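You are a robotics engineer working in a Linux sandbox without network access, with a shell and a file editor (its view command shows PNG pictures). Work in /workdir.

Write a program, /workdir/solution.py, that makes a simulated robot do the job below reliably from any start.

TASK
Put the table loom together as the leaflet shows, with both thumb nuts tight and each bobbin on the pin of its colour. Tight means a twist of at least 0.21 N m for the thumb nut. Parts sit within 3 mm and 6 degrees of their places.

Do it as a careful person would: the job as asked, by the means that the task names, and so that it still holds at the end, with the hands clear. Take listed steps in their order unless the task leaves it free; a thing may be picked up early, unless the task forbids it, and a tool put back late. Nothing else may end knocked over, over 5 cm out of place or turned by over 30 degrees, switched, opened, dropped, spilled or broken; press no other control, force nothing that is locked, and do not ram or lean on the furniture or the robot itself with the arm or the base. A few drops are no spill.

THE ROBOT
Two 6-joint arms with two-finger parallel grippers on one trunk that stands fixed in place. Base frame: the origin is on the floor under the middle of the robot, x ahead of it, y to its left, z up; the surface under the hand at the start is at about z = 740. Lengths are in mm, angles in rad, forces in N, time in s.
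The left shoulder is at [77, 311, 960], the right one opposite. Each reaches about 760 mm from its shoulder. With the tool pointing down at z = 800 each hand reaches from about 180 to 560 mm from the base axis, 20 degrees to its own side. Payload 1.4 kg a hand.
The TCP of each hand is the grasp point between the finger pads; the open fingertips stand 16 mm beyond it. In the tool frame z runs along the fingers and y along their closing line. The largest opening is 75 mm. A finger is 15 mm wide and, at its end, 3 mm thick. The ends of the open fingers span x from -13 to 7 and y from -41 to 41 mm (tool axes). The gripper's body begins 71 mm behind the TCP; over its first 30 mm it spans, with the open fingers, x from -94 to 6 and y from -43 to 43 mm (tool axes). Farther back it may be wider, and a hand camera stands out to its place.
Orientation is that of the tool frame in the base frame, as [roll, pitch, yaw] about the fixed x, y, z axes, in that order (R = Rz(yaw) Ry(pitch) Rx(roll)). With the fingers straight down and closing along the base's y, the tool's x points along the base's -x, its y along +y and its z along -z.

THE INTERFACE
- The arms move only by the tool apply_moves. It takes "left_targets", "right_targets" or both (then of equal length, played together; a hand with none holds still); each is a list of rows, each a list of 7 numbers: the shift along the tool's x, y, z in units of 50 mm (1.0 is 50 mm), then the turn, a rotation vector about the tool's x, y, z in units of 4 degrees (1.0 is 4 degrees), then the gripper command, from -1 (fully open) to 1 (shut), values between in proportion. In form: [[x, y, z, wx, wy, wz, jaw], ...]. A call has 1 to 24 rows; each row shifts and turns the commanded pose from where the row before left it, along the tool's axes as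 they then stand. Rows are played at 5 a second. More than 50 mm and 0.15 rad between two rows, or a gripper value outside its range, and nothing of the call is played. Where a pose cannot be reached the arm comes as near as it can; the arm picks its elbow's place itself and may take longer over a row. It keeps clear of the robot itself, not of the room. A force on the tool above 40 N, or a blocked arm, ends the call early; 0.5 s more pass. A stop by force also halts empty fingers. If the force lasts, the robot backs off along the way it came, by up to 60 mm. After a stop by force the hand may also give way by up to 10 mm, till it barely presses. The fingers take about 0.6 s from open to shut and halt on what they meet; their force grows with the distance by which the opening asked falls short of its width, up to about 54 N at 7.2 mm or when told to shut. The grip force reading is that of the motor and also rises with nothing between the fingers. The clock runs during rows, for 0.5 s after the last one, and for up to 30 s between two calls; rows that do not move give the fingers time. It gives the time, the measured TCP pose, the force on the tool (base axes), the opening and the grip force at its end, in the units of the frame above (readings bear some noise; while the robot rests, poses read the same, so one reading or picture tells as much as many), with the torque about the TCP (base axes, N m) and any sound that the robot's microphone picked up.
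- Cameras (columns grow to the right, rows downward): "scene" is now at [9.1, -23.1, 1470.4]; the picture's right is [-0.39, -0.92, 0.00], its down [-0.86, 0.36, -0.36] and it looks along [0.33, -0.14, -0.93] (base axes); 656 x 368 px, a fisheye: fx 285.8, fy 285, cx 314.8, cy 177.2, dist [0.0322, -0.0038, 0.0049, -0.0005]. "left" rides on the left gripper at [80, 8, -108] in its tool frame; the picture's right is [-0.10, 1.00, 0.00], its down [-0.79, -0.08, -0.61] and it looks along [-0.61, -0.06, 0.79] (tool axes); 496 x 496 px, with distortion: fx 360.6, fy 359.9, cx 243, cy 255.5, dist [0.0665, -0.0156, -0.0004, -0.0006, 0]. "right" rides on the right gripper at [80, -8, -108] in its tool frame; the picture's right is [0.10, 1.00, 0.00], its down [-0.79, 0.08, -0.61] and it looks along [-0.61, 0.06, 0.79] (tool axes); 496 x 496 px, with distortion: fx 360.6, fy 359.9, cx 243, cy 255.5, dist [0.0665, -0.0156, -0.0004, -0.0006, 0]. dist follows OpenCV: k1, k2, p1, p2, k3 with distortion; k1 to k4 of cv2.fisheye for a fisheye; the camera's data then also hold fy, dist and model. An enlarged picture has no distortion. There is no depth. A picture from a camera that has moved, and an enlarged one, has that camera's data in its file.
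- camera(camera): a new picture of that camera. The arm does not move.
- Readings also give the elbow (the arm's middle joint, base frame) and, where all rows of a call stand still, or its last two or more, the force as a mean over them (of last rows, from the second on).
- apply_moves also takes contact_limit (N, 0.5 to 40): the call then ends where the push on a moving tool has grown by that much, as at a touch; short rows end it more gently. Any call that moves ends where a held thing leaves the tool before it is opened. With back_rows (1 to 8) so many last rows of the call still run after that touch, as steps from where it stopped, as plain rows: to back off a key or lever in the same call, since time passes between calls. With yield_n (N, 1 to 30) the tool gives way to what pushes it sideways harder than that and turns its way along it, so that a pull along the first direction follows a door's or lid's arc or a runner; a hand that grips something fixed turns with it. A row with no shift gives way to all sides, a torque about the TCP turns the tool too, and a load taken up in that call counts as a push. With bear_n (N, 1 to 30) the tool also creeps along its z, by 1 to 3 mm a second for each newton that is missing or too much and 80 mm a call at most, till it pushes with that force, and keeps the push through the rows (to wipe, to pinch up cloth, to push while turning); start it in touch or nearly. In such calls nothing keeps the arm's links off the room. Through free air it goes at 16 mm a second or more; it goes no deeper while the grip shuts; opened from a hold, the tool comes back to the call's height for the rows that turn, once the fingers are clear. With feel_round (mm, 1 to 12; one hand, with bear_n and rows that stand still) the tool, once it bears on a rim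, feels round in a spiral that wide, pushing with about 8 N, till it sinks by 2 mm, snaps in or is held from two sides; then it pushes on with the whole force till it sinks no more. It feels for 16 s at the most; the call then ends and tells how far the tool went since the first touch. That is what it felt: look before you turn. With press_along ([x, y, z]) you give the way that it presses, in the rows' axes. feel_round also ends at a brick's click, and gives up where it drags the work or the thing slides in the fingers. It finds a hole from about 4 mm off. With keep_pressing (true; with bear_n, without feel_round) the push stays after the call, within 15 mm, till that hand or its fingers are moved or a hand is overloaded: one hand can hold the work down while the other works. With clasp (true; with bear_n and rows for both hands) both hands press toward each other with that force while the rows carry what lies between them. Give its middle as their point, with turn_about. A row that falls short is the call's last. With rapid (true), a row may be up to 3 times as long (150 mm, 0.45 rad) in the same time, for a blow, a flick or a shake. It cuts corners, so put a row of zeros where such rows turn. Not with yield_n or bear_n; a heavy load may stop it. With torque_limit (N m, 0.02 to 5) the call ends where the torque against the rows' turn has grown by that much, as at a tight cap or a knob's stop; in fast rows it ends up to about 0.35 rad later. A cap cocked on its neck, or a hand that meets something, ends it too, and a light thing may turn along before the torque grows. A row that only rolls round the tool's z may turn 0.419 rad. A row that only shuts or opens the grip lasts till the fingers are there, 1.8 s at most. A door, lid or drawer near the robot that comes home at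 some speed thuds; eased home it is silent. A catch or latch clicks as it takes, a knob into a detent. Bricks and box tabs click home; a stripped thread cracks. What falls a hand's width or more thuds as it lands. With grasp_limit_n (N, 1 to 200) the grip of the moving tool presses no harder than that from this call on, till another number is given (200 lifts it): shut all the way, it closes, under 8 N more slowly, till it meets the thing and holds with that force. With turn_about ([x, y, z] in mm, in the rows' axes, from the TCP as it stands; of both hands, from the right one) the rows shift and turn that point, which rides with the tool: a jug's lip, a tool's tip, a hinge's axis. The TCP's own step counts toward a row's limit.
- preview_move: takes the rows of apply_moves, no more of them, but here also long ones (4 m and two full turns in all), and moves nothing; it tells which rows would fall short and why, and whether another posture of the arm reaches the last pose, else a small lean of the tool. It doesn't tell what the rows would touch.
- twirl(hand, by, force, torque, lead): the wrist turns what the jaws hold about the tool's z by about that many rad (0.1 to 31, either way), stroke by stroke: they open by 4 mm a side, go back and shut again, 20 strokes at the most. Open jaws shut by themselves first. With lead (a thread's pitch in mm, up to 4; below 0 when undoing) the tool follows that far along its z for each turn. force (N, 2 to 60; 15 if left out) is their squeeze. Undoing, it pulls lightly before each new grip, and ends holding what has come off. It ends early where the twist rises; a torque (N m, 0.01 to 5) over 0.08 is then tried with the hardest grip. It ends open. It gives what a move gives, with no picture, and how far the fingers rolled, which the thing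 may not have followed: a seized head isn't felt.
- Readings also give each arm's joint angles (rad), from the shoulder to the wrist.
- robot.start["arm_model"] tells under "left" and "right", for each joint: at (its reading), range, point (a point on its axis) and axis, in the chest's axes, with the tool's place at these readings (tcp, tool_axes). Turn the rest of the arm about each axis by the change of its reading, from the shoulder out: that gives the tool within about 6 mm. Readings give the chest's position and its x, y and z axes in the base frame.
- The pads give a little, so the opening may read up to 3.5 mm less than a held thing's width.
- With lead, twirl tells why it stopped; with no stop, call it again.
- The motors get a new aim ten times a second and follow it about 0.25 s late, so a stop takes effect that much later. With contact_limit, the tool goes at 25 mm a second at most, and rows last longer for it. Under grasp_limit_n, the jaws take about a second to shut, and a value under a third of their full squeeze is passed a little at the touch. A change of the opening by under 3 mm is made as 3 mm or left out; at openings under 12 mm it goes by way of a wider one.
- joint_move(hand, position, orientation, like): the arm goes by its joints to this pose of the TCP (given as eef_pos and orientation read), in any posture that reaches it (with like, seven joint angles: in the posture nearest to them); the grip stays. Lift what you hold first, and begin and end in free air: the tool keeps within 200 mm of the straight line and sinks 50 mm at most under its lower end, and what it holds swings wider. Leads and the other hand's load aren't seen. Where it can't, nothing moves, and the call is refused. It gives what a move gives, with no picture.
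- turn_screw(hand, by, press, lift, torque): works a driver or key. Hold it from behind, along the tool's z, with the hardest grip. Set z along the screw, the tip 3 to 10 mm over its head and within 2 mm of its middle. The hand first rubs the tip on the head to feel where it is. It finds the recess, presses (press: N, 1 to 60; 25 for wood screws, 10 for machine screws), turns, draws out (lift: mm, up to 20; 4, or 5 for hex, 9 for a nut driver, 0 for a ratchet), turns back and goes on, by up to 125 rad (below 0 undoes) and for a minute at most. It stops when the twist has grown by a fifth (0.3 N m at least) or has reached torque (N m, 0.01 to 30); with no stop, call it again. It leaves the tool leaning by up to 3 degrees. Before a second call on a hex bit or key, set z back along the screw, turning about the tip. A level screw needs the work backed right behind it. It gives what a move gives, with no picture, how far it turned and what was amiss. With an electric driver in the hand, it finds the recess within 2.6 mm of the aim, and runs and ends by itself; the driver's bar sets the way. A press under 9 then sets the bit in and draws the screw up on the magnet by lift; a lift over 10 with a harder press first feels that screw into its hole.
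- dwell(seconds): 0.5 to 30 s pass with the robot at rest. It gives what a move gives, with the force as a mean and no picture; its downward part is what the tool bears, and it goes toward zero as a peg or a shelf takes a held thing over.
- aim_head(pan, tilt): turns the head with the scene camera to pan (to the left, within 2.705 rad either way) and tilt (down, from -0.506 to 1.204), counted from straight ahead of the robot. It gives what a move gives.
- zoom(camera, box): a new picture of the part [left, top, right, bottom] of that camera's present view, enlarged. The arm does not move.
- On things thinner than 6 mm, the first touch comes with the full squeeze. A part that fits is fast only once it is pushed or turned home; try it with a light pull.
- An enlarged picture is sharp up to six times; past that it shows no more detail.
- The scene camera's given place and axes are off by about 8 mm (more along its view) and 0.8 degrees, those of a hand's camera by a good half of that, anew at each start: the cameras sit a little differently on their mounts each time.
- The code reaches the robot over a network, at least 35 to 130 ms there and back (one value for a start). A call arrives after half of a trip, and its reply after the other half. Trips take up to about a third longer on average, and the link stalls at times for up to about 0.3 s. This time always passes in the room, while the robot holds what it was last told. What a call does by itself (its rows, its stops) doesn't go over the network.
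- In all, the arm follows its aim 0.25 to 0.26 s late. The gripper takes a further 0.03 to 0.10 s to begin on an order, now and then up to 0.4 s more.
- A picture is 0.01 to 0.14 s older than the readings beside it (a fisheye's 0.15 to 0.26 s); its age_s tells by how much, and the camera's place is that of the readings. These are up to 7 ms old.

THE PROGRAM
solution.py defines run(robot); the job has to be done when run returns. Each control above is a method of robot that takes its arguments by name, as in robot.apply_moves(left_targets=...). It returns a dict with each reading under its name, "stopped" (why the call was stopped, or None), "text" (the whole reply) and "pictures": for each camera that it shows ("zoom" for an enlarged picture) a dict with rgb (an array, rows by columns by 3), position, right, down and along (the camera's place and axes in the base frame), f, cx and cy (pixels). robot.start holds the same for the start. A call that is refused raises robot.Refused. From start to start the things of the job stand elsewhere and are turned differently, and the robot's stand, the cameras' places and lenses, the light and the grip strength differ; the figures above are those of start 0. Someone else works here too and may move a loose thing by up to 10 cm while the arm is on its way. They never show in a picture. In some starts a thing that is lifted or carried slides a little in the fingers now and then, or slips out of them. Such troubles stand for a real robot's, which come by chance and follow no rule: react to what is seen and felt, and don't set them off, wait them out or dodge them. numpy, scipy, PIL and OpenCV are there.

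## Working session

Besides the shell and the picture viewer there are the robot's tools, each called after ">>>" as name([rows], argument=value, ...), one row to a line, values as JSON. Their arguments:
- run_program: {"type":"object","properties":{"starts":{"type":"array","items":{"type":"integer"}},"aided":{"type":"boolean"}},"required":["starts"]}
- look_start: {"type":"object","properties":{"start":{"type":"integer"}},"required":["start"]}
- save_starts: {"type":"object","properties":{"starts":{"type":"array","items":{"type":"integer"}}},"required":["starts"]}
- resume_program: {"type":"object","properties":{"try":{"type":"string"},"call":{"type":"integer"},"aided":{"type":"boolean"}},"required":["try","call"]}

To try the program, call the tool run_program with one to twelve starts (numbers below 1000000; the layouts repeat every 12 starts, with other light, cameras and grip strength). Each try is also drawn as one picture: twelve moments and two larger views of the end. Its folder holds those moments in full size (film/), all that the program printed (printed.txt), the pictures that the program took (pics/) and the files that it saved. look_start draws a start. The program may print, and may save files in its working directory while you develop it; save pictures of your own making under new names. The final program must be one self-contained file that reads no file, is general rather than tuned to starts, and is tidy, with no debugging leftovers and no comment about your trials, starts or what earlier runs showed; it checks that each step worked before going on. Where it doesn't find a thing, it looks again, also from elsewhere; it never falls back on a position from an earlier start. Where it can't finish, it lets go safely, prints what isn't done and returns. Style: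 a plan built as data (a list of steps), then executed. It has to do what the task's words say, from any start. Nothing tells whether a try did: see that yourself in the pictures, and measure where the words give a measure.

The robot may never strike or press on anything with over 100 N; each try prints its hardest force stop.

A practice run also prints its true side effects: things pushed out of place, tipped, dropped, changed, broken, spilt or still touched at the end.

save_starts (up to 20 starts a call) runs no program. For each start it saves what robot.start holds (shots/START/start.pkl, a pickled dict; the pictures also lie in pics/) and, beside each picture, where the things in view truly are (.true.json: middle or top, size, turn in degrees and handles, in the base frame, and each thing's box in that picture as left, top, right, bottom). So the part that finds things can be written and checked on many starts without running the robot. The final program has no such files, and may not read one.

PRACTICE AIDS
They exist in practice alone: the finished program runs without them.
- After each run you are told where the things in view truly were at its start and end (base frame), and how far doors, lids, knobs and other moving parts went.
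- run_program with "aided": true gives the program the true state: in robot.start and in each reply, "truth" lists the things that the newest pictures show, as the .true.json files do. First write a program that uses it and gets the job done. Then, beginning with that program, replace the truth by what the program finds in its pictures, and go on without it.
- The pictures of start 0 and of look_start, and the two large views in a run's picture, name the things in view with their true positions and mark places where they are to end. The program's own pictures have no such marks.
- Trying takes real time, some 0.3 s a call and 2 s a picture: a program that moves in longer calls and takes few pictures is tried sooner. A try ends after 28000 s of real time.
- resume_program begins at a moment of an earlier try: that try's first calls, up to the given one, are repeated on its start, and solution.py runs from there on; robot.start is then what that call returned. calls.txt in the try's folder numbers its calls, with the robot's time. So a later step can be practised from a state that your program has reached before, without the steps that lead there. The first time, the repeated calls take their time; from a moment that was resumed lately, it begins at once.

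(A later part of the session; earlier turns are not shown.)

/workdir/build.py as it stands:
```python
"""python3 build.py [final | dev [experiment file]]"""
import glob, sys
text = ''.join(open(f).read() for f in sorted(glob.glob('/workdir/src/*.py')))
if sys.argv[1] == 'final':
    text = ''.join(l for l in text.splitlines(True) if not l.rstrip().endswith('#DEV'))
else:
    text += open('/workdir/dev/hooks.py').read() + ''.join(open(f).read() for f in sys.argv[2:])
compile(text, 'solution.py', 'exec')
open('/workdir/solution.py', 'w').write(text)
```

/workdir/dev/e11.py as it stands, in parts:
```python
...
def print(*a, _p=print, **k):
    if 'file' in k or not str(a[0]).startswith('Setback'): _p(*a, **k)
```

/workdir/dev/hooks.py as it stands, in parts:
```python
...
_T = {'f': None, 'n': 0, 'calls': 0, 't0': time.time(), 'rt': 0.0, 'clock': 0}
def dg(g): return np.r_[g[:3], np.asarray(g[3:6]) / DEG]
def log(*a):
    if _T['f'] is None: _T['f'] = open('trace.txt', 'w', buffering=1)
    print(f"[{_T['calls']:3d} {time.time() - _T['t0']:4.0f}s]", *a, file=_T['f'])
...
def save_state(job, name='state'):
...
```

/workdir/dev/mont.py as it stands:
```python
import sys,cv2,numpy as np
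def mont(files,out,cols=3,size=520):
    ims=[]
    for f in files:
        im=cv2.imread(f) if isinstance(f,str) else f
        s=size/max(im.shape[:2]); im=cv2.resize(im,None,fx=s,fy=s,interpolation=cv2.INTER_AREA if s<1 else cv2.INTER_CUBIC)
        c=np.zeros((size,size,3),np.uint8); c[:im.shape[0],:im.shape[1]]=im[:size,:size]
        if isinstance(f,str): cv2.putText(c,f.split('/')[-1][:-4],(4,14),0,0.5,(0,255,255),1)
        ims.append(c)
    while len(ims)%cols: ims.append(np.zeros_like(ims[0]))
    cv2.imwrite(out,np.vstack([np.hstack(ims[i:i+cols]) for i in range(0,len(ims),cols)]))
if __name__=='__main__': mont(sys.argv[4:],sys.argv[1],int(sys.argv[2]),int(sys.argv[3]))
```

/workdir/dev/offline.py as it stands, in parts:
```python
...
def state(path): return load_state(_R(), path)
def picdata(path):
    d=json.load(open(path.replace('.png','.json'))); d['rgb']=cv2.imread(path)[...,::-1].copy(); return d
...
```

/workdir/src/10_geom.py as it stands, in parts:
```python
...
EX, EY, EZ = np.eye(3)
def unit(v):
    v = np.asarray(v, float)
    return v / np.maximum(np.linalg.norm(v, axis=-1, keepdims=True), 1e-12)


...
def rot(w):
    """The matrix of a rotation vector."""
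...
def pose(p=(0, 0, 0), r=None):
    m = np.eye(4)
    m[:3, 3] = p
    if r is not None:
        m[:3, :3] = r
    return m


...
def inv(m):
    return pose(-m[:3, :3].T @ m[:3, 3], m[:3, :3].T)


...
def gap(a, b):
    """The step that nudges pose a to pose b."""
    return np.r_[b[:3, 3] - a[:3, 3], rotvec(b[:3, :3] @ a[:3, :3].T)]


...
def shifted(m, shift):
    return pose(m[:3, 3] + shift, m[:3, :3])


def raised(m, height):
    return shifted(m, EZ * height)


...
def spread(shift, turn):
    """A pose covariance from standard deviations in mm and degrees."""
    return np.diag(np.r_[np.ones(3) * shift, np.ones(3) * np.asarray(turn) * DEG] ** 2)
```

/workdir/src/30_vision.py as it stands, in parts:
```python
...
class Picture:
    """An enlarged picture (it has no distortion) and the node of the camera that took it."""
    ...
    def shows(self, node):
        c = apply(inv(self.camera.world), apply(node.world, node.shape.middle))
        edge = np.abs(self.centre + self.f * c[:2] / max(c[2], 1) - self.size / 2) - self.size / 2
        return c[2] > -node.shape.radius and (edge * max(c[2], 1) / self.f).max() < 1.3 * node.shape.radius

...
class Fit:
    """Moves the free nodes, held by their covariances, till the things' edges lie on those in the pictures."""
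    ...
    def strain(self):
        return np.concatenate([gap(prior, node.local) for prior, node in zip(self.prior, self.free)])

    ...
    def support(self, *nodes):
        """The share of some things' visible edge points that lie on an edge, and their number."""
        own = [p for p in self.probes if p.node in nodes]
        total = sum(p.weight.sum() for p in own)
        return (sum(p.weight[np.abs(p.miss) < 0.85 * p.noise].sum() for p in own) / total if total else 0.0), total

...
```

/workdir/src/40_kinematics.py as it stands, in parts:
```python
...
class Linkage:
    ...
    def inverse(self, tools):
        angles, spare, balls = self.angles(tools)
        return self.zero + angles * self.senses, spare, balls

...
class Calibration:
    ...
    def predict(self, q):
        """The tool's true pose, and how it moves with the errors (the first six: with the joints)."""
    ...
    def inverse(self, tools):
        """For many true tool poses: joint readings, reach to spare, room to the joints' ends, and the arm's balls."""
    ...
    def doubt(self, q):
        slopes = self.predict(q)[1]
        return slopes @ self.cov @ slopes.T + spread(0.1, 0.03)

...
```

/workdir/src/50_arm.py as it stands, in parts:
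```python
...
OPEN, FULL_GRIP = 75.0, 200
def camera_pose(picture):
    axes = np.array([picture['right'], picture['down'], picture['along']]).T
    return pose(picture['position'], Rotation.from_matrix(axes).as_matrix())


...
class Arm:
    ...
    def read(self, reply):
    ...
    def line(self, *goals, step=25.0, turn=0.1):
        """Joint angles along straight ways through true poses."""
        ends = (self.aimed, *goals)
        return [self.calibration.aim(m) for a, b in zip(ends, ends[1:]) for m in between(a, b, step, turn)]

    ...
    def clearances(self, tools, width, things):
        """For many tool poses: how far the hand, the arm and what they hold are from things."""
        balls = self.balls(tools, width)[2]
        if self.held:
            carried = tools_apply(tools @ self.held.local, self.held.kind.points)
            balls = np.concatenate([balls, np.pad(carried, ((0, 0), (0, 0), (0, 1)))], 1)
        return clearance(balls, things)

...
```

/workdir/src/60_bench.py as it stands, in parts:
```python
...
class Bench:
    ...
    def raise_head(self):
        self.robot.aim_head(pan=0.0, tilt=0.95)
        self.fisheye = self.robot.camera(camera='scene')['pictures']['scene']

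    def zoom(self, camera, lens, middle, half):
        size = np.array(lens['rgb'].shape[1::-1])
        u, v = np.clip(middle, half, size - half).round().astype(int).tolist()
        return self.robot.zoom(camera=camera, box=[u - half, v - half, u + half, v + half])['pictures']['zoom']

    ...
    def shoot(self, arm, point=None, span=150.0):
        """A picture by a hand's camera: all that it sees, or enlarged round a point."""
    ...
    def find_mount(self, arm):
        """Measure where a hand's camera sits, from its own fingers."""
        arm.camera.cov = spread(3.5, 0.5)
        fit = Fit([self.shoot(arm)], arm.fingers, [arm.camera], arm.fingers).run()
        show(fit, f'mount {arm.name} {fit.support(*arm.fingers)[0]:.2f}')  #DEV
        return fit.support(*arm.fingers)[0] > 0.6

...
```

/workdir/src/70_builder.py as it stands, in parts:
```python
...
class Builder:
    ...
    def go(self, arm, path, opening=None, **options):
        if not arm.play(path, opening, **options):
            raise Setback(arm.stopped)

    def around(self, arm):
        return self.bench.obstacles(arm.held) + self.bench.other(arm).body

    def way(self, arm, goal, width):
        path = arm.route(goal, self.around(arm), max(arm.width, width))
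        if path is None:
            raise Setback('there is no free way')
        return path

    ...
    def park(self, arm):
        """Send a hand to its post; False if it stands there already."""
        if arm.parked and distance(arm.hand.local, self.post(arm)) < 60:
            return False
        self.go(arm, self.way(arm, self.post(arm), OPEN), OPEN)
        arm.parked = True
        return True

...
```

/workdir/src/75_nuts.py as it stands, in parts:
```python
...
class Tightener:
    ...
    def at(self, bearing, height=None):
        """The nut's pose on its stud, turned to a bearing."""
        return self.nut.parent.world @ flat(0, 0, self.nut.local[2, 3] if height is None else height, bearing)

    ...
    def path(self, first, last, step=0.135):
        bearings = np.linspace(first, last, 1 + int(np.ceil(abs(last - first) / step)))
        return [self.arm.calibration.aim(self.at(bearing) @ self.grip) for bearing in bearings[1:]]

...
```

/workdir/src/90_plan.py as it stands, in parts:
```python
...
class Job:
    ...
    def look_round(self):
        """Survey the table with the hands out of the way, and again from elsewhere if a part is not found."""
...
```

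```bash
cd /workdir/runs && awk '{c=substr($0,2,3)+0} c>=290 && c<=340' 025_start32/trace.txt | cut -c1-210 | grep -v survey | head -40; ls 025_start32/pics | sed -n 100,106p
```

```text
[290 1000s]   p088 look right hand [ 0.8 -0.5  0.7  0.  -0.  -0. ] rest [   0.9 1885.7] nut [ 0.2  0.  -0.3 -0.   0.1  0. ] [ 1. 74.]
[290 1000s]   seen, off [ 0.   0.1 -0.6  0.3  0.1  0.2] truth-est [-4.7 -0.7 -0.2] tilt 0
[294 1010s]   p089 look right hand [-1.  -0.2 -0.5 -0.   0.1  0. ] rest [   0.9 1898.1] nut [ 0.2 -0.  -0.5 -0.2  0.3 -0. ] [  1. 117.]
[294 1010s]   released, off [ 0.2 -0.  -0.5 -0.2  0.3 -0. ] truth-est [-5.2  0.3 -0.4] tilt 0
[304 1034s]   p091 look left hand [-0.  -0.   0.1 -0.  -0.   0. ] rest [  0.8 595.4]
[305 1036s]   p092 look right hand [-0.1 -0.4 -0.2  0.   0.  -0. ] rest [  0.9 648. ]
[305 1036s] saved state 305
[305 1036s] STEP tighten the right nut
[305 1037s]   stroke 8.4 right 12 [ 613. -157.  866.] lean 53 az 85 tiltY -0 spare 14 room 0.50 -> [ 604. -151.  866.] lean 53 az 30 tiltY -0 spare 141 room 1.29 [-6.  0. 15.]
[307 1045s]     lag [-0.6 -0.6 -0.2 -0.4  0.3 -0.1] bias [ 2.7  0.9  3.7  0.5 -0.5  0.1] trail [ 1. -1.  1. -1. -1.  1.]
[308 1048s]   p093 look right hand [-5.6 -0.  -1.5 -0.4  0.3  0.3] rest [  0.8 757.4] nut [ 0.  -0.  -0.1  0.   0.  -0. ] [ 1. 73.]
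[309 1051s]     lag [-0.3  1.3 -0.2  0.3  0.1  0.1] bias [ 2.1  0.3  3.4  0.1 -0.2  0. ] trail [ 1. -1.  1. -1. -1.  1.]
[310 1053s]   p094 look right hand [-1.8 -0.1  0.1  0.   0.   0. ] rest [  0.8 815. ] nut [ 0. -0. -0. -0.  0.  0.] [ 0.9 51. ]
[310 1053s]   at grip, off [-1.5 -1.3  0.3 -0.3 -0.2  0.1]
[310 1053s]   nut at 5.43 truth-est [-6.9  0.4 -0.3] tilt 0
[311 1063s]     lag [ -4.3  -3.8 -11.3  -0.7   2.3  -0.1] bias [ 1.8  1.6  3.2  0.4 -0.1  0.1] trail [-1.  1. -1.  1. -1. -1.]
[312 1076s]     lag [ -5.2   2.8 -12.3  -0.4   2.    0.2] bias [-2.5 -2.2 -8.1 -0.3  2.2 -0.1] trail [-1.  1. -1.  1. -1. -1.]
[312 1076s] SETBACK something is in the way
[324 1101s]   p096 look left hand [-0.1 -0.   0.1 -0.   0.   0. ] rest [  0.8 591.8]
[325 1103s]   p097 look right hand [-0.5  0.3 -1.  -0.   0.1  0. ] rest [  0.9 660.2]
[325 1103s] saved state 325
[325 1103s] STEP tighten the right nut
[325 1104s]   stroke 8.6 right 12 [ 613. -157.  866.] lean 60 az 84 tiltY -0 spare 21 room 0.53 -> [ 604. -151.  866.] lean 60 az 30 tiltY -0 spare 168 room 1.09 [-6.  0. 15.]
[327 1112s]     lag [ 4.8  2.  11.7  0.4 -2.4  0.1] bias [-2.5 -2.2 -8.1 -0.3  2.2 -0.1] trail [ 1.   0.3  1.  -1.  -1.  -1. ]
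[328 1113s]   p098 look right hand [-2.2 -0.6 -1.1 -0.3  0.2  0.1] rest [  0.8 624.1] nut [ 0.  -0.  -0.3  0.   0.   0. ] [ 1. 49.]
[329 1117s]     lag [ 0.7  0.9  5.3  0.1 -0.4  0.4] bias [ 2.3 -0.2  3.6  0.1 -0.2 -0. ] trail [ 1.  1.  1. -1. -1. -1.]
[330 1119s]   p099 look right hand [-0.1 -0.3 -0.2 -0.   0.1 -0. ] rest [  0.8 445. ] nut [ 0.  -0.   0.2  0.   0.  -0. ] [ 0.9 68. ]
[330 1119s]   at grip, off [ 0.1 -1.1 -4.9 -0.1  0.4 -0.2]
[331 1121s]     lag [-0.5 -1.7 -2.9 -0.2  0.3 -0.3] bias [ 3.   0.7  8.8  0.3 -0.6  0.4] trail [ 1.  1.  1. -1. -1. -1.]
[332 1122s]   p100 look right hand [-0.1 -0.3  0.1 -0.1  0.  -0. ] rest [  0.9 486.6] nut [-0.  -0.  -0.2  0.   0.  -0. ] [ 1. 52.]
[332 1122s]   at grip, off [ 0.6  1.3  3.4  0.1 -0.3  0.1]
[333 1125s]     lag [ 2.   1.   3.4 -0.  -0.5 -0.1] bias [ 2.4 -1.   5.9  0.1 -0.3  0.1] trail [ 1.  1.  1. -1. -1. -1.]
[334 1129s]   p101 look right hand [ 0.2 -0.3  0.4 -0.   0.  -0. ] rest [  0.8 419.2] nut [-0. -0. -0.  0.  0.  0.] [ 1. 60.]
[334 1129s]   at grip, off [-1.3 -1.4 -2.7  0.   0.5  0.1]
[334 1129s]   nut at 5.03 truth-est [-4.9  0.3  0.3] tilt 0
[335 1140s]     lag [ -5.3   0.4 -10.4  -0.    2.    0. ] bias [ 4.4  0.   9.4  0.1 -0.8 -0. ] trail [-1.  1. -1.  1. -1. -1.]
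[336 1153s]     lag [-4.4 -0.4 -9.8 -0.   2.   0.1] bias [-0.8  0.4 -1.   0.1  1.2  0. ] trail [-1.  1. -1.  1. -1. -1.]
[337 1165s]     lag [-3.8  4.2 -7.5 -0.7  0.7  0.6] bias [ -5.2  -0.  -10.7   0.    3.2   0.1] trail [-1.  1. -1.  1. -1. -1.]
[337 1165s] SETBACK something is in the way
088_zoom.png
089_zoom.json
089_zoom.png
090_zoom.json
090_zoom.png
091_zoom.json
091_zoom.png
```

```bash
cd /workdir/runs && grep -A14 "STEP tighten" 025_start29/trace.txt | cut -c1-170 | grep -v "look"; grep -h "stroke " 025_start*/trace.txt | cut -c1-170 | awk '!s[$5 $6 $7 $8 $9]++' | head -20
```

```text
[300 1044s] STEP tighten the right nut
[300 1046s]   stroke 6.5 right 9 [ 613. -200.  864.] lean 67 az 80 tiltY 0 spare 17 room 0.37 -> [ 607. -196.  864.] lean 67 az 40 tiltY -0 spare 159 room 0.92 [-6.  0. 1
[302 1051s]     lag [-2.1  1.8 -6.2 -0.1  0.8  0. ] bias [ 0.7 -0.1  3.1  0.2 -0.6  0.1] trail [ 1.   0.7  1.  -1.  -1.   1. ]
[304 1055s]     lag [ 1.  -0.7  3.5 -0.1 -0.5  0.2] bias [-1.3  1.7 -3.1  0.1  0.3  0.1] trail [ 1.  1.  1. -1. -1.  1.]
[305 1056s]   at grip, off [-0.9 -1.2 -3.2  0.2  0.5 -0. ]
[306 1058s]     lag [ 0.1 -0.4  1.3 -0.2 -0.1 -0.2] bias [-0.3  1.   0.4 -0.  -0.3  0.3] trail [ 1.  1.  1. -1. -1.  1.]
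[307 1061s]   at grip, off [-0.3  0.3 -0.9  0.2  0.2  0.2]
[307 1061s]   nut at 5.39 truth-est [-5.4 -6.5  0.7] tilt 0
[308 1068s]     lag [ 0.6 -0.7 -0.7  0.1  0.   0.1] bias [-0.2  0.6  1.7 -0.2 -0.4  0.1] trail [-1.  1. -1.  1. -1. -1.]
[309 1074s]     lag [ 1.4 -0.6 -0.6  0.2  0.2  0. ] bias [ 0.4 -0.1  1.  -0.1 -0.4  0.2] trail [-1.  1. -1.  1. -1. -1.]
[310 1082s]     lag [ 0.5  2.2 -1.3 -0.1 -0.2  0. ] bias [ 1.7 -0.7  0.4  0.1 -0.1  0.2] trail [-1.  1. -1.  1. -1. -1.]
[311 1088s]     lag [-0.3 -2.3  1.9  0.  -0.1  0.1] bias [ 2.2  1.6 -0.9 -0.  -0.4  0.2] trail [-1.  1. -1.  1. -1. -1.]
--
[455 1752s] STEP tighten the left nut
[455 1753s]   stroke 9.8 left 13 [606. -32. 863.] lean 82 az -35 tiltY 0 spare 136 room 0.59 -> [616. -27. 863.] lean 82 az -95 tiltY -0 spare 17 room 0.22 [-6.  0. 15.]
[457 1760s]     lag [ 0.1  2.2 -1.6  0.2  0.3 -0.1] bias [ 0.8 -1.2  0.1 -0.   0.   0.1] trail [ 1.   1.  -0.6 -1.   1.   1. ]
[459 1763s]     lag [-1.2 -0.7  2.5 -0.4 -0.4 -0. ] bias [ 0.9  1.1 -1.4  0.2  0.3  0.1] trail [ 1.  1. -1. -1.  1.  1.]
[460 1764s]   at grip, off [ 1.5  0.7 -2.2  0.4  0.3 -0. ]
[460 1764s]   nut at 5.63 truth-est [-5.3 -6.3  0.2] tilt 0
[461 1772s]     lag [ 1.2 -0.9 -1.9  0.2  0.  -0. ] bias [-0.3  0.4  1.  -0.1 -0.1  0.1] trail [ 1. -1.  1. -1.  1.  1.]
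[462 1779s]     lag [ 0.6 -0.4  2.  -0.4  0.1 -0. ] bias [ 1.  -0.5 -0.9  0.1 -0.1  0.1] trail [ 1. -1.  1. -1.  1.  1.]
[463 1787s]     lag [-0.1  0.1  0.4  0.1 -0.2  0.3] bias [ 1.5 -0.9  1.1 -0.3  0.1  0. ] trail [ 1. -1.  1. -1.  1.  1.]
[464 1793s]     lag [-0.1 -0.4  0.1 -0.1  0.1 -0.1] bias [ 1.4 -0.9  1.5 -0.2 -0.1  0.3] trail [ 1. -1.  1. -1.  1.  1.]
[465 1794s]   nut at 5.27 truth-est [-5.1 -6.9  0.5] tilt 0
[466 1800s]     lag [-0.5  0.1 -1.9  0.1  0.2 -0.2] bias [ 1.3 -1.2  1.6 -0.3 -0.1  0.2] trail [ 1. -1.  1. -1.  1.  1.]
[289 1074s]   stroke 6.8 right 9 [ 622. -151.  865.] lean 67 az 85 tiltY -0 spare 29 room 0.35 -> [ 614. -147.  865.] lean 68 az 45 tiltY -0 spare 171 room 0.90 [-6.  0. 
[333 1271s]   stroke 6.7 right 9 [ 621. -151.  864.] lean 67 az 85 tiltY -0 spare 31 room 0.35 -> [ 614. -148.  864.] lean 68 az 45 tiltY -0 spare 171 room 0.91 [-6.  0. 
[564 2136s]   stroke 9.9 left 13 [611.  16. 864.] lean 83 az -34 tiltY 0 spare 154 room 0.54 -> [622.  21. 864.] lean 82 az -94 tiltY 0 spare 13 room 0.16 [-6.  0. 15.]
[303 1053s]   stroke 7.5 right 10 [ 606. -205.  865.] lean 67 az 84 tiltY -0 spare 18 room 0.38 -> [ 598. -201.  865.] lean 67 az 39 tiltY -1 spare 186 room 0.93 [-6.  0.
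[331 1150s]   stroke 5.7 right 8 [ 619. -208.  867.] lean 52 az 78 tiltY -0 spare 22 room 0.58 -> [ 613. -205.  867.] lean 52 az 43 tiltY -0 spare 119 room 1.01 [-6.  0. 
[300 1046s]   stroke 6.5 right 9 [ 613. -200.  864.] lean 67 az 80 tiltY 0 spare 17 room 0.37 -> [ 607. -196.  864.] lean 67 az 40 tiltY -0 spare 159 room 0.92 [-6.  0. 1
[455 1753s]   stroke 9.8 left 13 [606. -32. 863.] lean 82 az -35 tiltY 0 spare 136 room 0.59 -> [616. -27. 863.] lean 82 az -95 tiltY -0 spare 17 room 0.22 [-6.  0. 15.]
[305 1037s]   stroke 8.4 right 12 [ 613. -157.  866.] lean 53 az 85 tiltY -0 spare 14 room 0.50 -> [ 604. -151.  866.] lean 53 az 30 tiltY -0 spare 141 room 1.29 [-6.  0.
[350 1192s]   stroke 7.9 right 11 [ 612. -156.  867.] lean 45 az 80 tiltY -0 spare 20 room 0.59 -> [ 605. -151.  867.] lean 45 az 30 tiltY -0 spare 112 room 1.35 [-6.  0.
[383 1336s]   stroke 6.0 right 8 [ 612. -159.  865.] lean 67 az 80 tiltY -0 spare 37 room 0.41 -> [ 606. -156.  865.] lean 67 az 45 tiltY -0 spare 147 room 0.94 [-6.  0. 
[592 2244s]   stroke 9.9 left 13 [604.   8. 864.] lean 83 az -35 tiltY -0 spare 168 room 0.46 -> [614.  13. 864.] lean 83 az -95 tiltY 0 spare 25 room 0.14 [-6.  0. 15.]
```

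```bash
cd /workdir && python3 dev/mont.py /tmp/m.jpg 3 660 runs/025_start28/ov/p092.jpg runs/025_start28/ov/p094.jpg runs/025_start28/ov/p097.jpg runs/025_start32/ov/p094.jpg runs/025_start32/ov/p101.jpg runs/025_start32/ov/p0881.jpg
```

```text
(no output)
```

View /tmp/m.jpg

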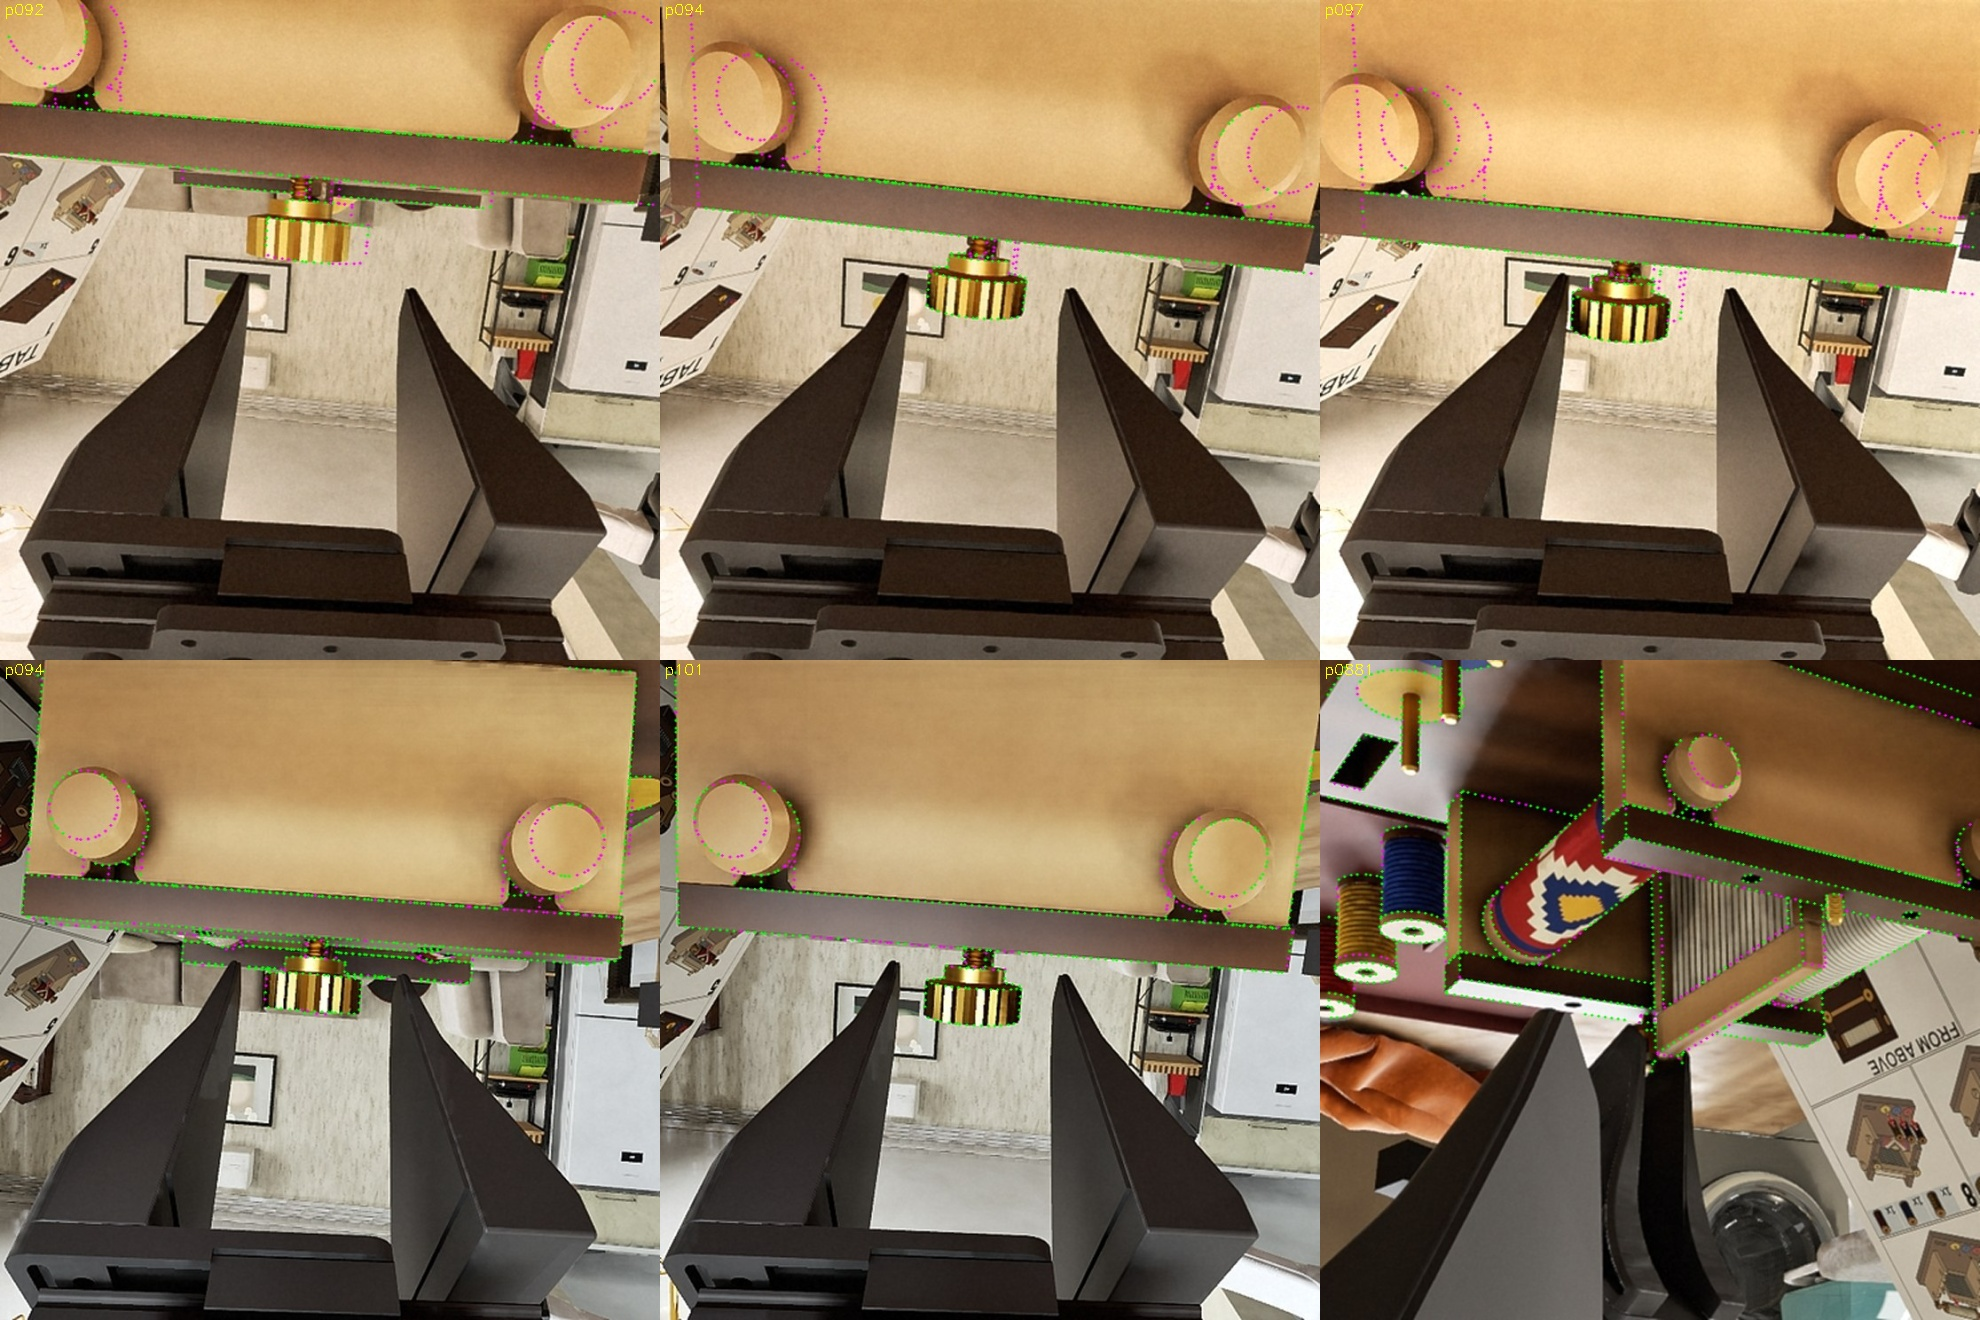

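```bash
cd /workdir && grep -h "  board \|mount" runs/025_start28/trace.txt | head; sed -n 300,318p runs/025_start28/calls.txt; ls runs/025_start28/pics | tail -60 | head -30 | tr '\n' ' '; cat runs/025_start28/pics/150_zoom.json
```

```text
[  3    8s]   p001 mount left 0.99
[  4   10s]   p002 mount right 0.99
[ 14   60s]   board 0.96 at [ 583.6 -119.2  740. ]
[325 1132s]   board 0.90 at [ 591.3 -125.1  740. ]
300 374.8 s zoom
301 374.9 s zoom
302 376.0 s zoom
303 376.5 s zoom
304 381.9 s apply_moves
305 383.9 s apply_moves
306 384.0 s zoom
307 386.5 s apply_moves
308 386.6 s zoom
309 387.1 s zoom
310 389.6 s apply_moves
311 389.7 s zoom
312 392.1 s apply_moves
313 392.2 s zoom
314 392.7 s zoom
315 398.6 s apply_moves
316 404.8 s apply_moves
317 408.3 s apply_moves
318 408.4 s zoom
327_zoom.json 327_zoom.png 328_zoom.json 328_zoom.png 329_zoom.json 329_zoom.png 330_zoom.json 330_zoom.png 331_zoom.json 331_zoom.png 332_zoom.json 332_zoom.png 333_zoom.json 333_zoom.png 334_zoom.json 334_zoom.png 335_zoom.json 335_zoom.png 336_zoom.json 336_zoom.png 340_zoom.json 340_zoom.png 342_zoom.json 342_zoom.png 343_zoom.json 343_zoom.png 345_zoom.json 345_zoom.png 347_zoom.json 347_zoom.png cat: runs/025_start28/pics/150_zoom.json: No such file or directory
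```

```bash
cd /workdir && ls runs/025_start28/pics/*.png | wc -l; grep -c zoom runs/025_start28/calls.txt; ls runs/025_start28/pics/*.png | xargs -n1 basename | head -24 | tr '\n' ' '; echo; head -24 runs/025_start28/calls.txt | awk '{printf "%s:%s ",$1,$4}'; echo; grep zoom runs/025_start28/calls.txt | tail -22 | awk '{printf "%s ",$1}'; echo; ls runs/025_start28/pics/*.png | xargs -n1 basename | tail -22 | cut -c1-3 | tr '\n' ' '; cat runs/025_start28/pics/347_zoom.json; ls runs/025_start28; df -h /workdir | tail -1
```

```text
215
211
000_left.png 000_right.png 000_scene.png 002_scene.png 003_zoom.png 004_zoom.png 008_zoom.png 009_zoom.png 010_zoom.png 011_zoom.png 012_zoom.png 013_zoom.png 014_zoom.png 015_zoom.png 016_zoom.png 018_zoom.png 022_zoom.png 024_zoom.png 028_zoom.png 033_zoom.png 034_zoom.png 037_zoom.png 038_zoom.png 040_zoom.png 
1:aim_head 2:camera 3:zoom 4:zoom 5:apply_moves 6:apply_moves 7:zoom 8:zoom 9:zoom 10:zoom 11:zoom 12:zoom 13:zoom 14:zoom 15:zoom 16:zoom 17:apply_moves 18:apply_moves 19:zoom 20:apply_moves 21:zoom 22:apply_moves 23:apply_moves 24:zoom 
302 303 306 308 309 311 313 314 318 319 320 321 322 323 324 325 326 327 328 329 330 331 
335 336 340 342 343 345 347 348 353 354 355 356 357 358 359 360 361 362 363 364 365 366 {"position": [620.8, -332.2, 840.4], "right": [-0.9702, 0.0226, -0.2416], "down": [-0.2399, -0.2401, 0.9406], "along": [-0.0368, 0.9705, 0.2384], "f": 369.9, "cx": 242.8, "cy": 254.7, "age_s": 0.046}calls.txt
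film
film.png
ov
pano_127.jpg
pano_127.pkl
pano_14.jpg
pano_14.pkl
pano_166.jpg
pano_166.pkl
pano_199.jpg
pano_199.pkl
pano_235.jpg
pano_235.pkl
pano_268.jpg
pano_268.pkl
pano_301.jpg
pano_301.pkl
pano_325.jpg
pano_325.pkl
pano_51.jpg
pano_51.pkl
pano_93.jpg
pano_93.pkl
pics
printed.txt
solution.py
state_129.pkl
state_16.pkl
state_168.pkl
state_201.pkl
state_237.pkl
state_270.pkl
state_303.pkl
state_331.pkl
state_53.pkl
state_95.pkl
trace.txt
/dev/vda        252G  4.6G   77G   6% /xargs: basename: terminated by signal 13
```

```bash
cd /workdir && cat >> dev/offline.py <<'E'
def pic_by_call(run):
    calls=[int(l.split()[0]) for l in open(f'/workdir/runs/{run}/calls.txt') if l.split()[-1]=='zoom']
    pics=sorted(glob.glob(f'/workdir/runs/{run}/pics/*zoom.png'),key=lambda p:int(p.split('/')[-1].split('_')[0]))
    assert len(calls)==len(pics),(len(calls),len(pics))
    return dict(zip(calls,pics))
E
cat > /tmp/t1.py <<'E'
exec(open('/workdir/dev/offline.py').read())
run='025_start28'; job=state(f'/workdir/runs/{run}/state_303.pkl'); b=job.bench; arm=b.arms[1]; P=pic_by_call(run)
mount=inv(pose())  
st=b.robot.start
read0=pose(st['right_eef_pos'],Rotation.from_euler('xyz',st['right_orientation']).as_matrix())
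cam0=inv(read0)@camera_pose(st['pictures']['right'])
print('state',{k:np.round(arm.calibration.state[getattr(Calibration,k)],3) for k in 'OFFSETS SAG STRETCH BASE TOOL SLACK'.split()})
print('sd',np.sqrt(np.diag(arm.calibration.cov)).round(3))
for c in (276,278,281,284,287,291,306,308,311,313):
    if c not in P: continue
    d=picdata(P[c]); reading=camera_pose(d)@inv(cam0)
    q=arm.link.inverse(reading[None])[0][0]
    pred=arm.calibration.predict(q)[0]
    if np.linalg.norm(pred[:3,3]-(610,-195,860))>120: continue
    arm.hand.local=pred; arm.hand.cov=spread(8,1)
    for f,s in zip(arm.fingers,(-1,1)): f.local=pose((0,s*23,0))
    pic=Picture(d,arm.camera); rest=[t for t in b.things if pic.shows(t) and (c>300 or t.name!='nut')]
    fit=Fit([pic],rest,[arm.hand],b.things+[arm.hand]+arm.fingers).run(count=8)
    print(c,'q',q.round(3),'read',reading[:3,3],'true',arm.hand.at,'innov',dg(fit.strain()),'doubt',dg(np.sqrt(np.diag(arm.calibration.doubt(q)))),np.round(fit.support(*rest),2))
E
python3 /tmp/t1.py
```

```text
state {'OFFSETS': array([-0.01,  0.01,  0.  ,  0.09, -0.01,  0.06]), 'SAG': array([ 0.01, -0.  ,  0.01]), 'STRETCH': array([-2.25, -1.28,  0.22]), 'BASE': array([20.63,  1.8 , -2.42, -0.01, -0.02, -0.01]), 'TOOL': array([ 0.35,  0.39, -0.56, -0.  ,  0.  ,  0.01]), 'SLACK': array([-0., -0.,  0., -0., -0., -0.])}
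sd [0.01 0.01 0.   0.   0.   0.01 0.   0.   0.01 0.59 0.59 0.67 0.6  0.57 1.03 0.   0.   0.01 0.33 0.48 0.51 0.   0.   0.01 0.55 0.52 0.58 0.   0.   0.   0.   0.   0.   0.   0.   0.  ]
281 q [ 0.05  0.87  0.99  0.83  0.89 -1.1 ] read [ 611.8  -198.91  903.58] true [ 605.14 -200.94  891.65] innov [-0.7   1.14  2.72 -0.11 -0.08 -0.13] doubt [0.6  0.57 0.62 0.1  0.11 0.09] [  0.74 788.1 ]
284 q [ 0.05  0.86  1.06  0.75  0.87 -1.09] read [ 611.66 -195.31  893.82] true [ 606.   -197.64  882.16] innov [ 0.14  0.94  3.18 -0.1  -0.05 -0.16] doubt [0.6  0.57 0.62 0.1  0.11 0.09] [  0.75 761.4 ]
287 q [ 0.05  0.87  1.09  0.71  0.87 -1.1 ] read [ 610.97 -195.99  879.45] true [ 605.54 -198.54  867.94] innov [ 0.52  0.78  3.16  0.05 -0.05 -0.14] doubt [0.61 0.57 0.62 0.1  0.11 0.09] [  0.84 717.  ]
291 q [ 0.05  0.85  0.99  0.82  0.86 -1.1 ] read [ 612.75 -195.22  916.62] true [ 606.9  -198.22  903.48] innov [-0.36  0.07  1.94  0.03 -0.18 -0.22] doubt [0.6  0.57 0.62 0.1  0.11 0.09] [  0.83 786.5 ]
306 q [-0.07  1.16  0.65  1.21  0.4  -1.59] read [ 605.84 -201.97  890.36] true [ 597.   -202.57  883.44] innov [-6.82  1.25  1.55 -0.21  0.15  0.  ] doubt [0.68 0.64 0.7  0.1  0.13 0.1 ] [  0.85 510.8 ]
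308 q [-0.07  1.18  0.65  1.16  0.41 -1.6 ] read [ 612.08 -203.58  874.85] true [ 602.86 -206.41  868.34] innov [-6.91 -0.88  2.34 -0.13  0.12  0.46] doubt [0.68 0.65 0.7  0.1  0.13 0.1 ] [  0.85 456.6 ]
311 q [-0.07  1.23  0.6   1.19  0.4  -1.59] read [ 613.04 -203.49  864.78] true [ 600.96 -206.15  857.08] innov [-9.76 -0.68  0.69 -0.15  0.18  0.17] doubt [0.7  0.65 0.71 0.1  0.13 0.1 ] [  0.87 511.  ]
313 q [-0.07  1.25  0.53  1.22  0.4  -1.59] read [ 616.51 -202.24  870.27] true [ 598.97 -204.54  861.88] innov [-15.24  -0.25   0.29   0.02   0.09   0.15] doubt [0.7  0.65 0.72 0.1  0.13 0.1 ] [  0.85 505.6 ]
```

```bash
cd /workdir && ls runs/025_start28/film; python3 - <<'E'
import sys; sys.path.insert(0,'dev')
from mont import mont
import glob
f=sorted(glob.glob('runs/025_start28/film/*'))
mont([f[-3],f[-1],'runs/025_start28/pano_301.jpg','runs/025_start32/pano_303.jpg'],'/tmp/m.jpg',2,900)
E
```

```text
00_0s.png
01_32s.png
02_61s.png
03_87s.png
04_113s.png
05_134s.png
06_169s.png
07_202s.png
08_256s.png
09_304s.png
10_382s.png
11_445s.png
```

View /tmp/m.jpg

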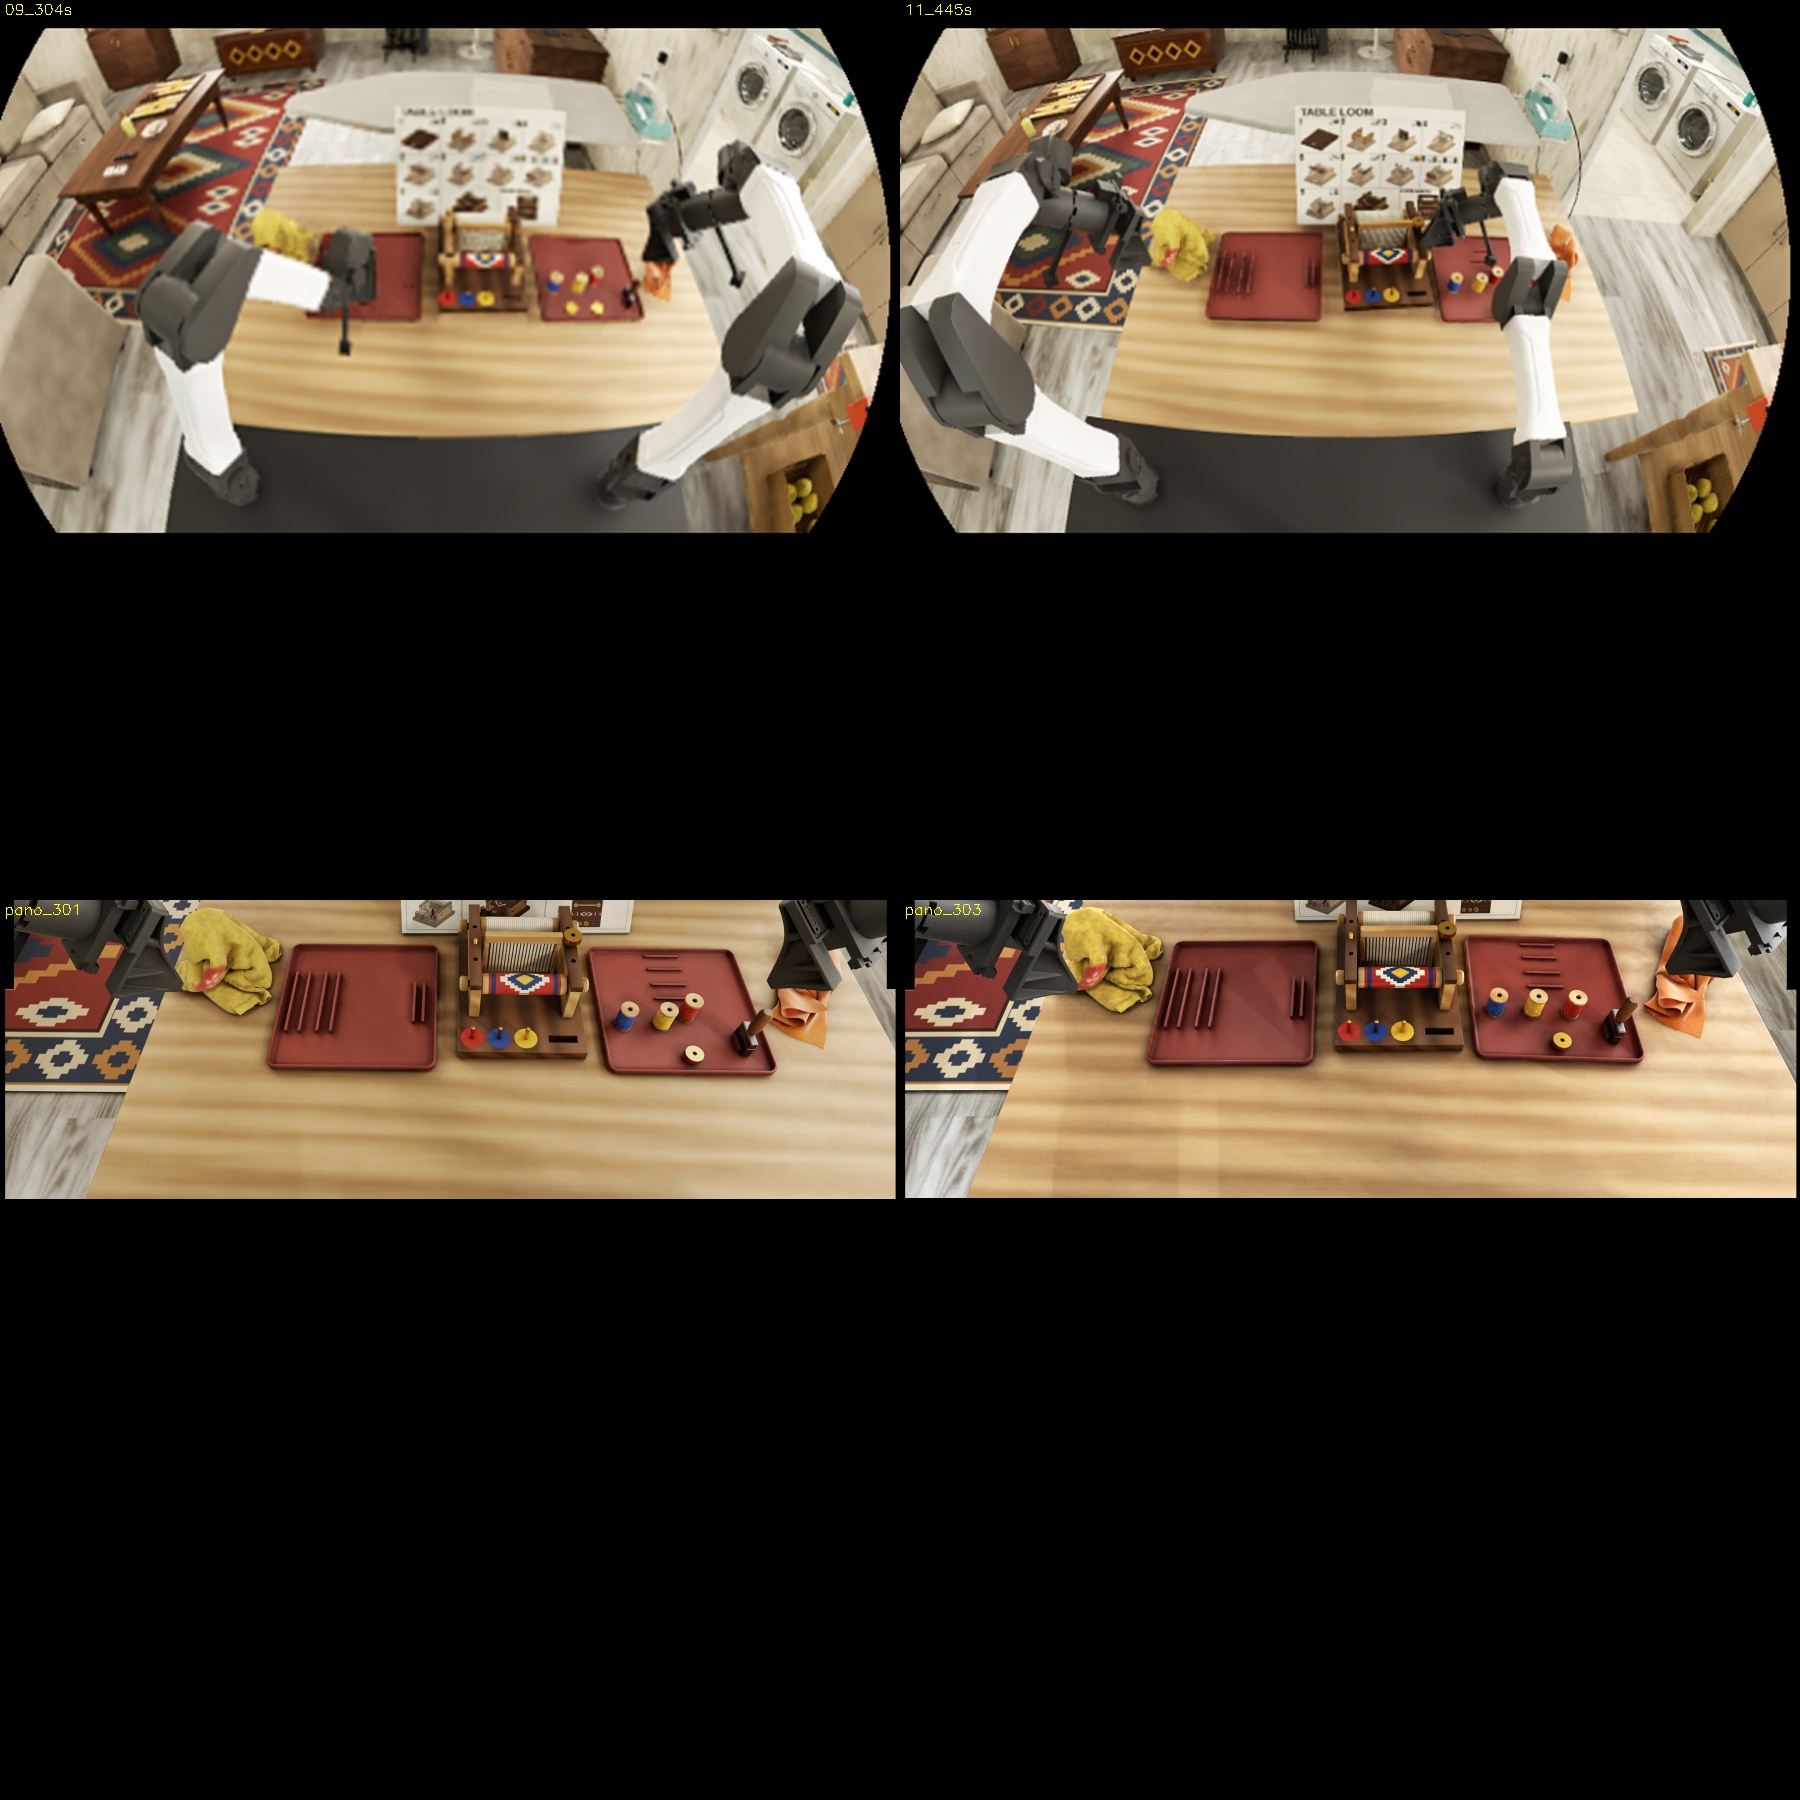

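```bash
cd /workdir && cat > dev/e12.py <<'E'
def experiment(R):
    job = Job(R); b = job.bench; B = job.builder
    b.raise_head()
    for arm in b.arms: b.find_mount(arm)
    job.look_round(); save_state(job)
    pickle.dump(R.last.get('truth'), open('truth0.pkl', 'wb'))
    rng = np.random.default_rng(1); data = []
    def sighting(arm, eye, target, roll):
        sight = unit(target - eye); across = unit(np.cross(EZ, sight))
        cam = pose(eye, np.array([across, np.cross(sight, across), sight]).T @ rot(EZ * roll))
        return cam @ inv(arm.camera.local)
    def record(arm, tag):
        pic = b.shoot(arm)
        data.append(dict(arm=arm.name, tag=tag, call=_T['calls'], q=arm.q, reading=arm.reading, command=arm.command, aim=arm.aim, sense=arm.calibration.sense.copy(), width=arm.width, force=arm.force, torque=arm.torque, truth=R.last.get('truth'), pic=dict(rgb=cv2.imencode('.png', pic.rgb)[1], f=pic.f, cx=pic.centre[0], cy=pic.centre[1])))
        log(arm.name, tag, np.round(arm.q, 3).tolist(), 'cmd-read', dg(gap(arm.reading, arm.command)))
        pickle.dump(data, open('calib.pkl', 'wb'))
    for arm in b.arms:
        targets = [b.board.at + (0, 0, 20), b.board.at + (-20, arm.side * 130, 20), b.board.at + (-20, arm.side * 240, 20)]
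        tools = np.array([sighting(arm, np.array([rng.uniform(250, 640), b.board.at[1] + arm.side * rng.uniform(-150, 450), rng.uniform(900, 1100)]), targets[rng.integers(3)], rng.uniform(-np.pi, np.pi)) for _ in range(6000)])
        q, spare, room, _ = arm.calibration.inverse(tools)
        ok = (spare > 5) & (room > 0.12) & (tools[:, 2, 3] > 915) & (tools[:, 2, 2] < 0) & (tools[:, 0, 3] > 250)
        tools, q, spare = tools[ok], q[ok], spare[ok]
        ok = arm.clearances(tools, OPEN, B.around(arm)) > 39
        tools, q, spare = tools[ok], q[ok], spare[ok]
        chosen = [int(np.argmin(spare))]
        while len(chosen) < 20:
            chosen.append(int(np.linalg.norm((q[:, None] - q[chosen]) * (2, 2, 2, 1, 1, 0.4), axis=2).min(1).argmax()))
        first = chosen[0]; here = arm.q
        while chosen:
            i = min(chosen, key=lambda i: np.abs(q[i] - here).max()); chosen.remove(i); here = q[i]
            try:
                back = unit((arm.link.points[0] - tools[i][:3, 3]) * (1, 1, 0))
                B.go(arm, B.way(arm, raised(tools[i], 0), OPEN) , OPEN); R.dwell(seconds=0.5); arm.read(R.last); record(arm, 'pose')
                if i == first:
                    for d in (70, 45, 30, 20, 13, 8, 4, 0, -3, 8, 20, 45):
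                        B.go(arm, arm.line(shifted(tools[i], back * d), step=10) * 1); R.dwell(seconds=0.5); arm.read(R.last); record(arm, f'reach{d}')
            except Setback as e: log('setback', e)
        B.park(arm)
E
python3 build.py dev dev/e12.py
```

```text
(no output)
```

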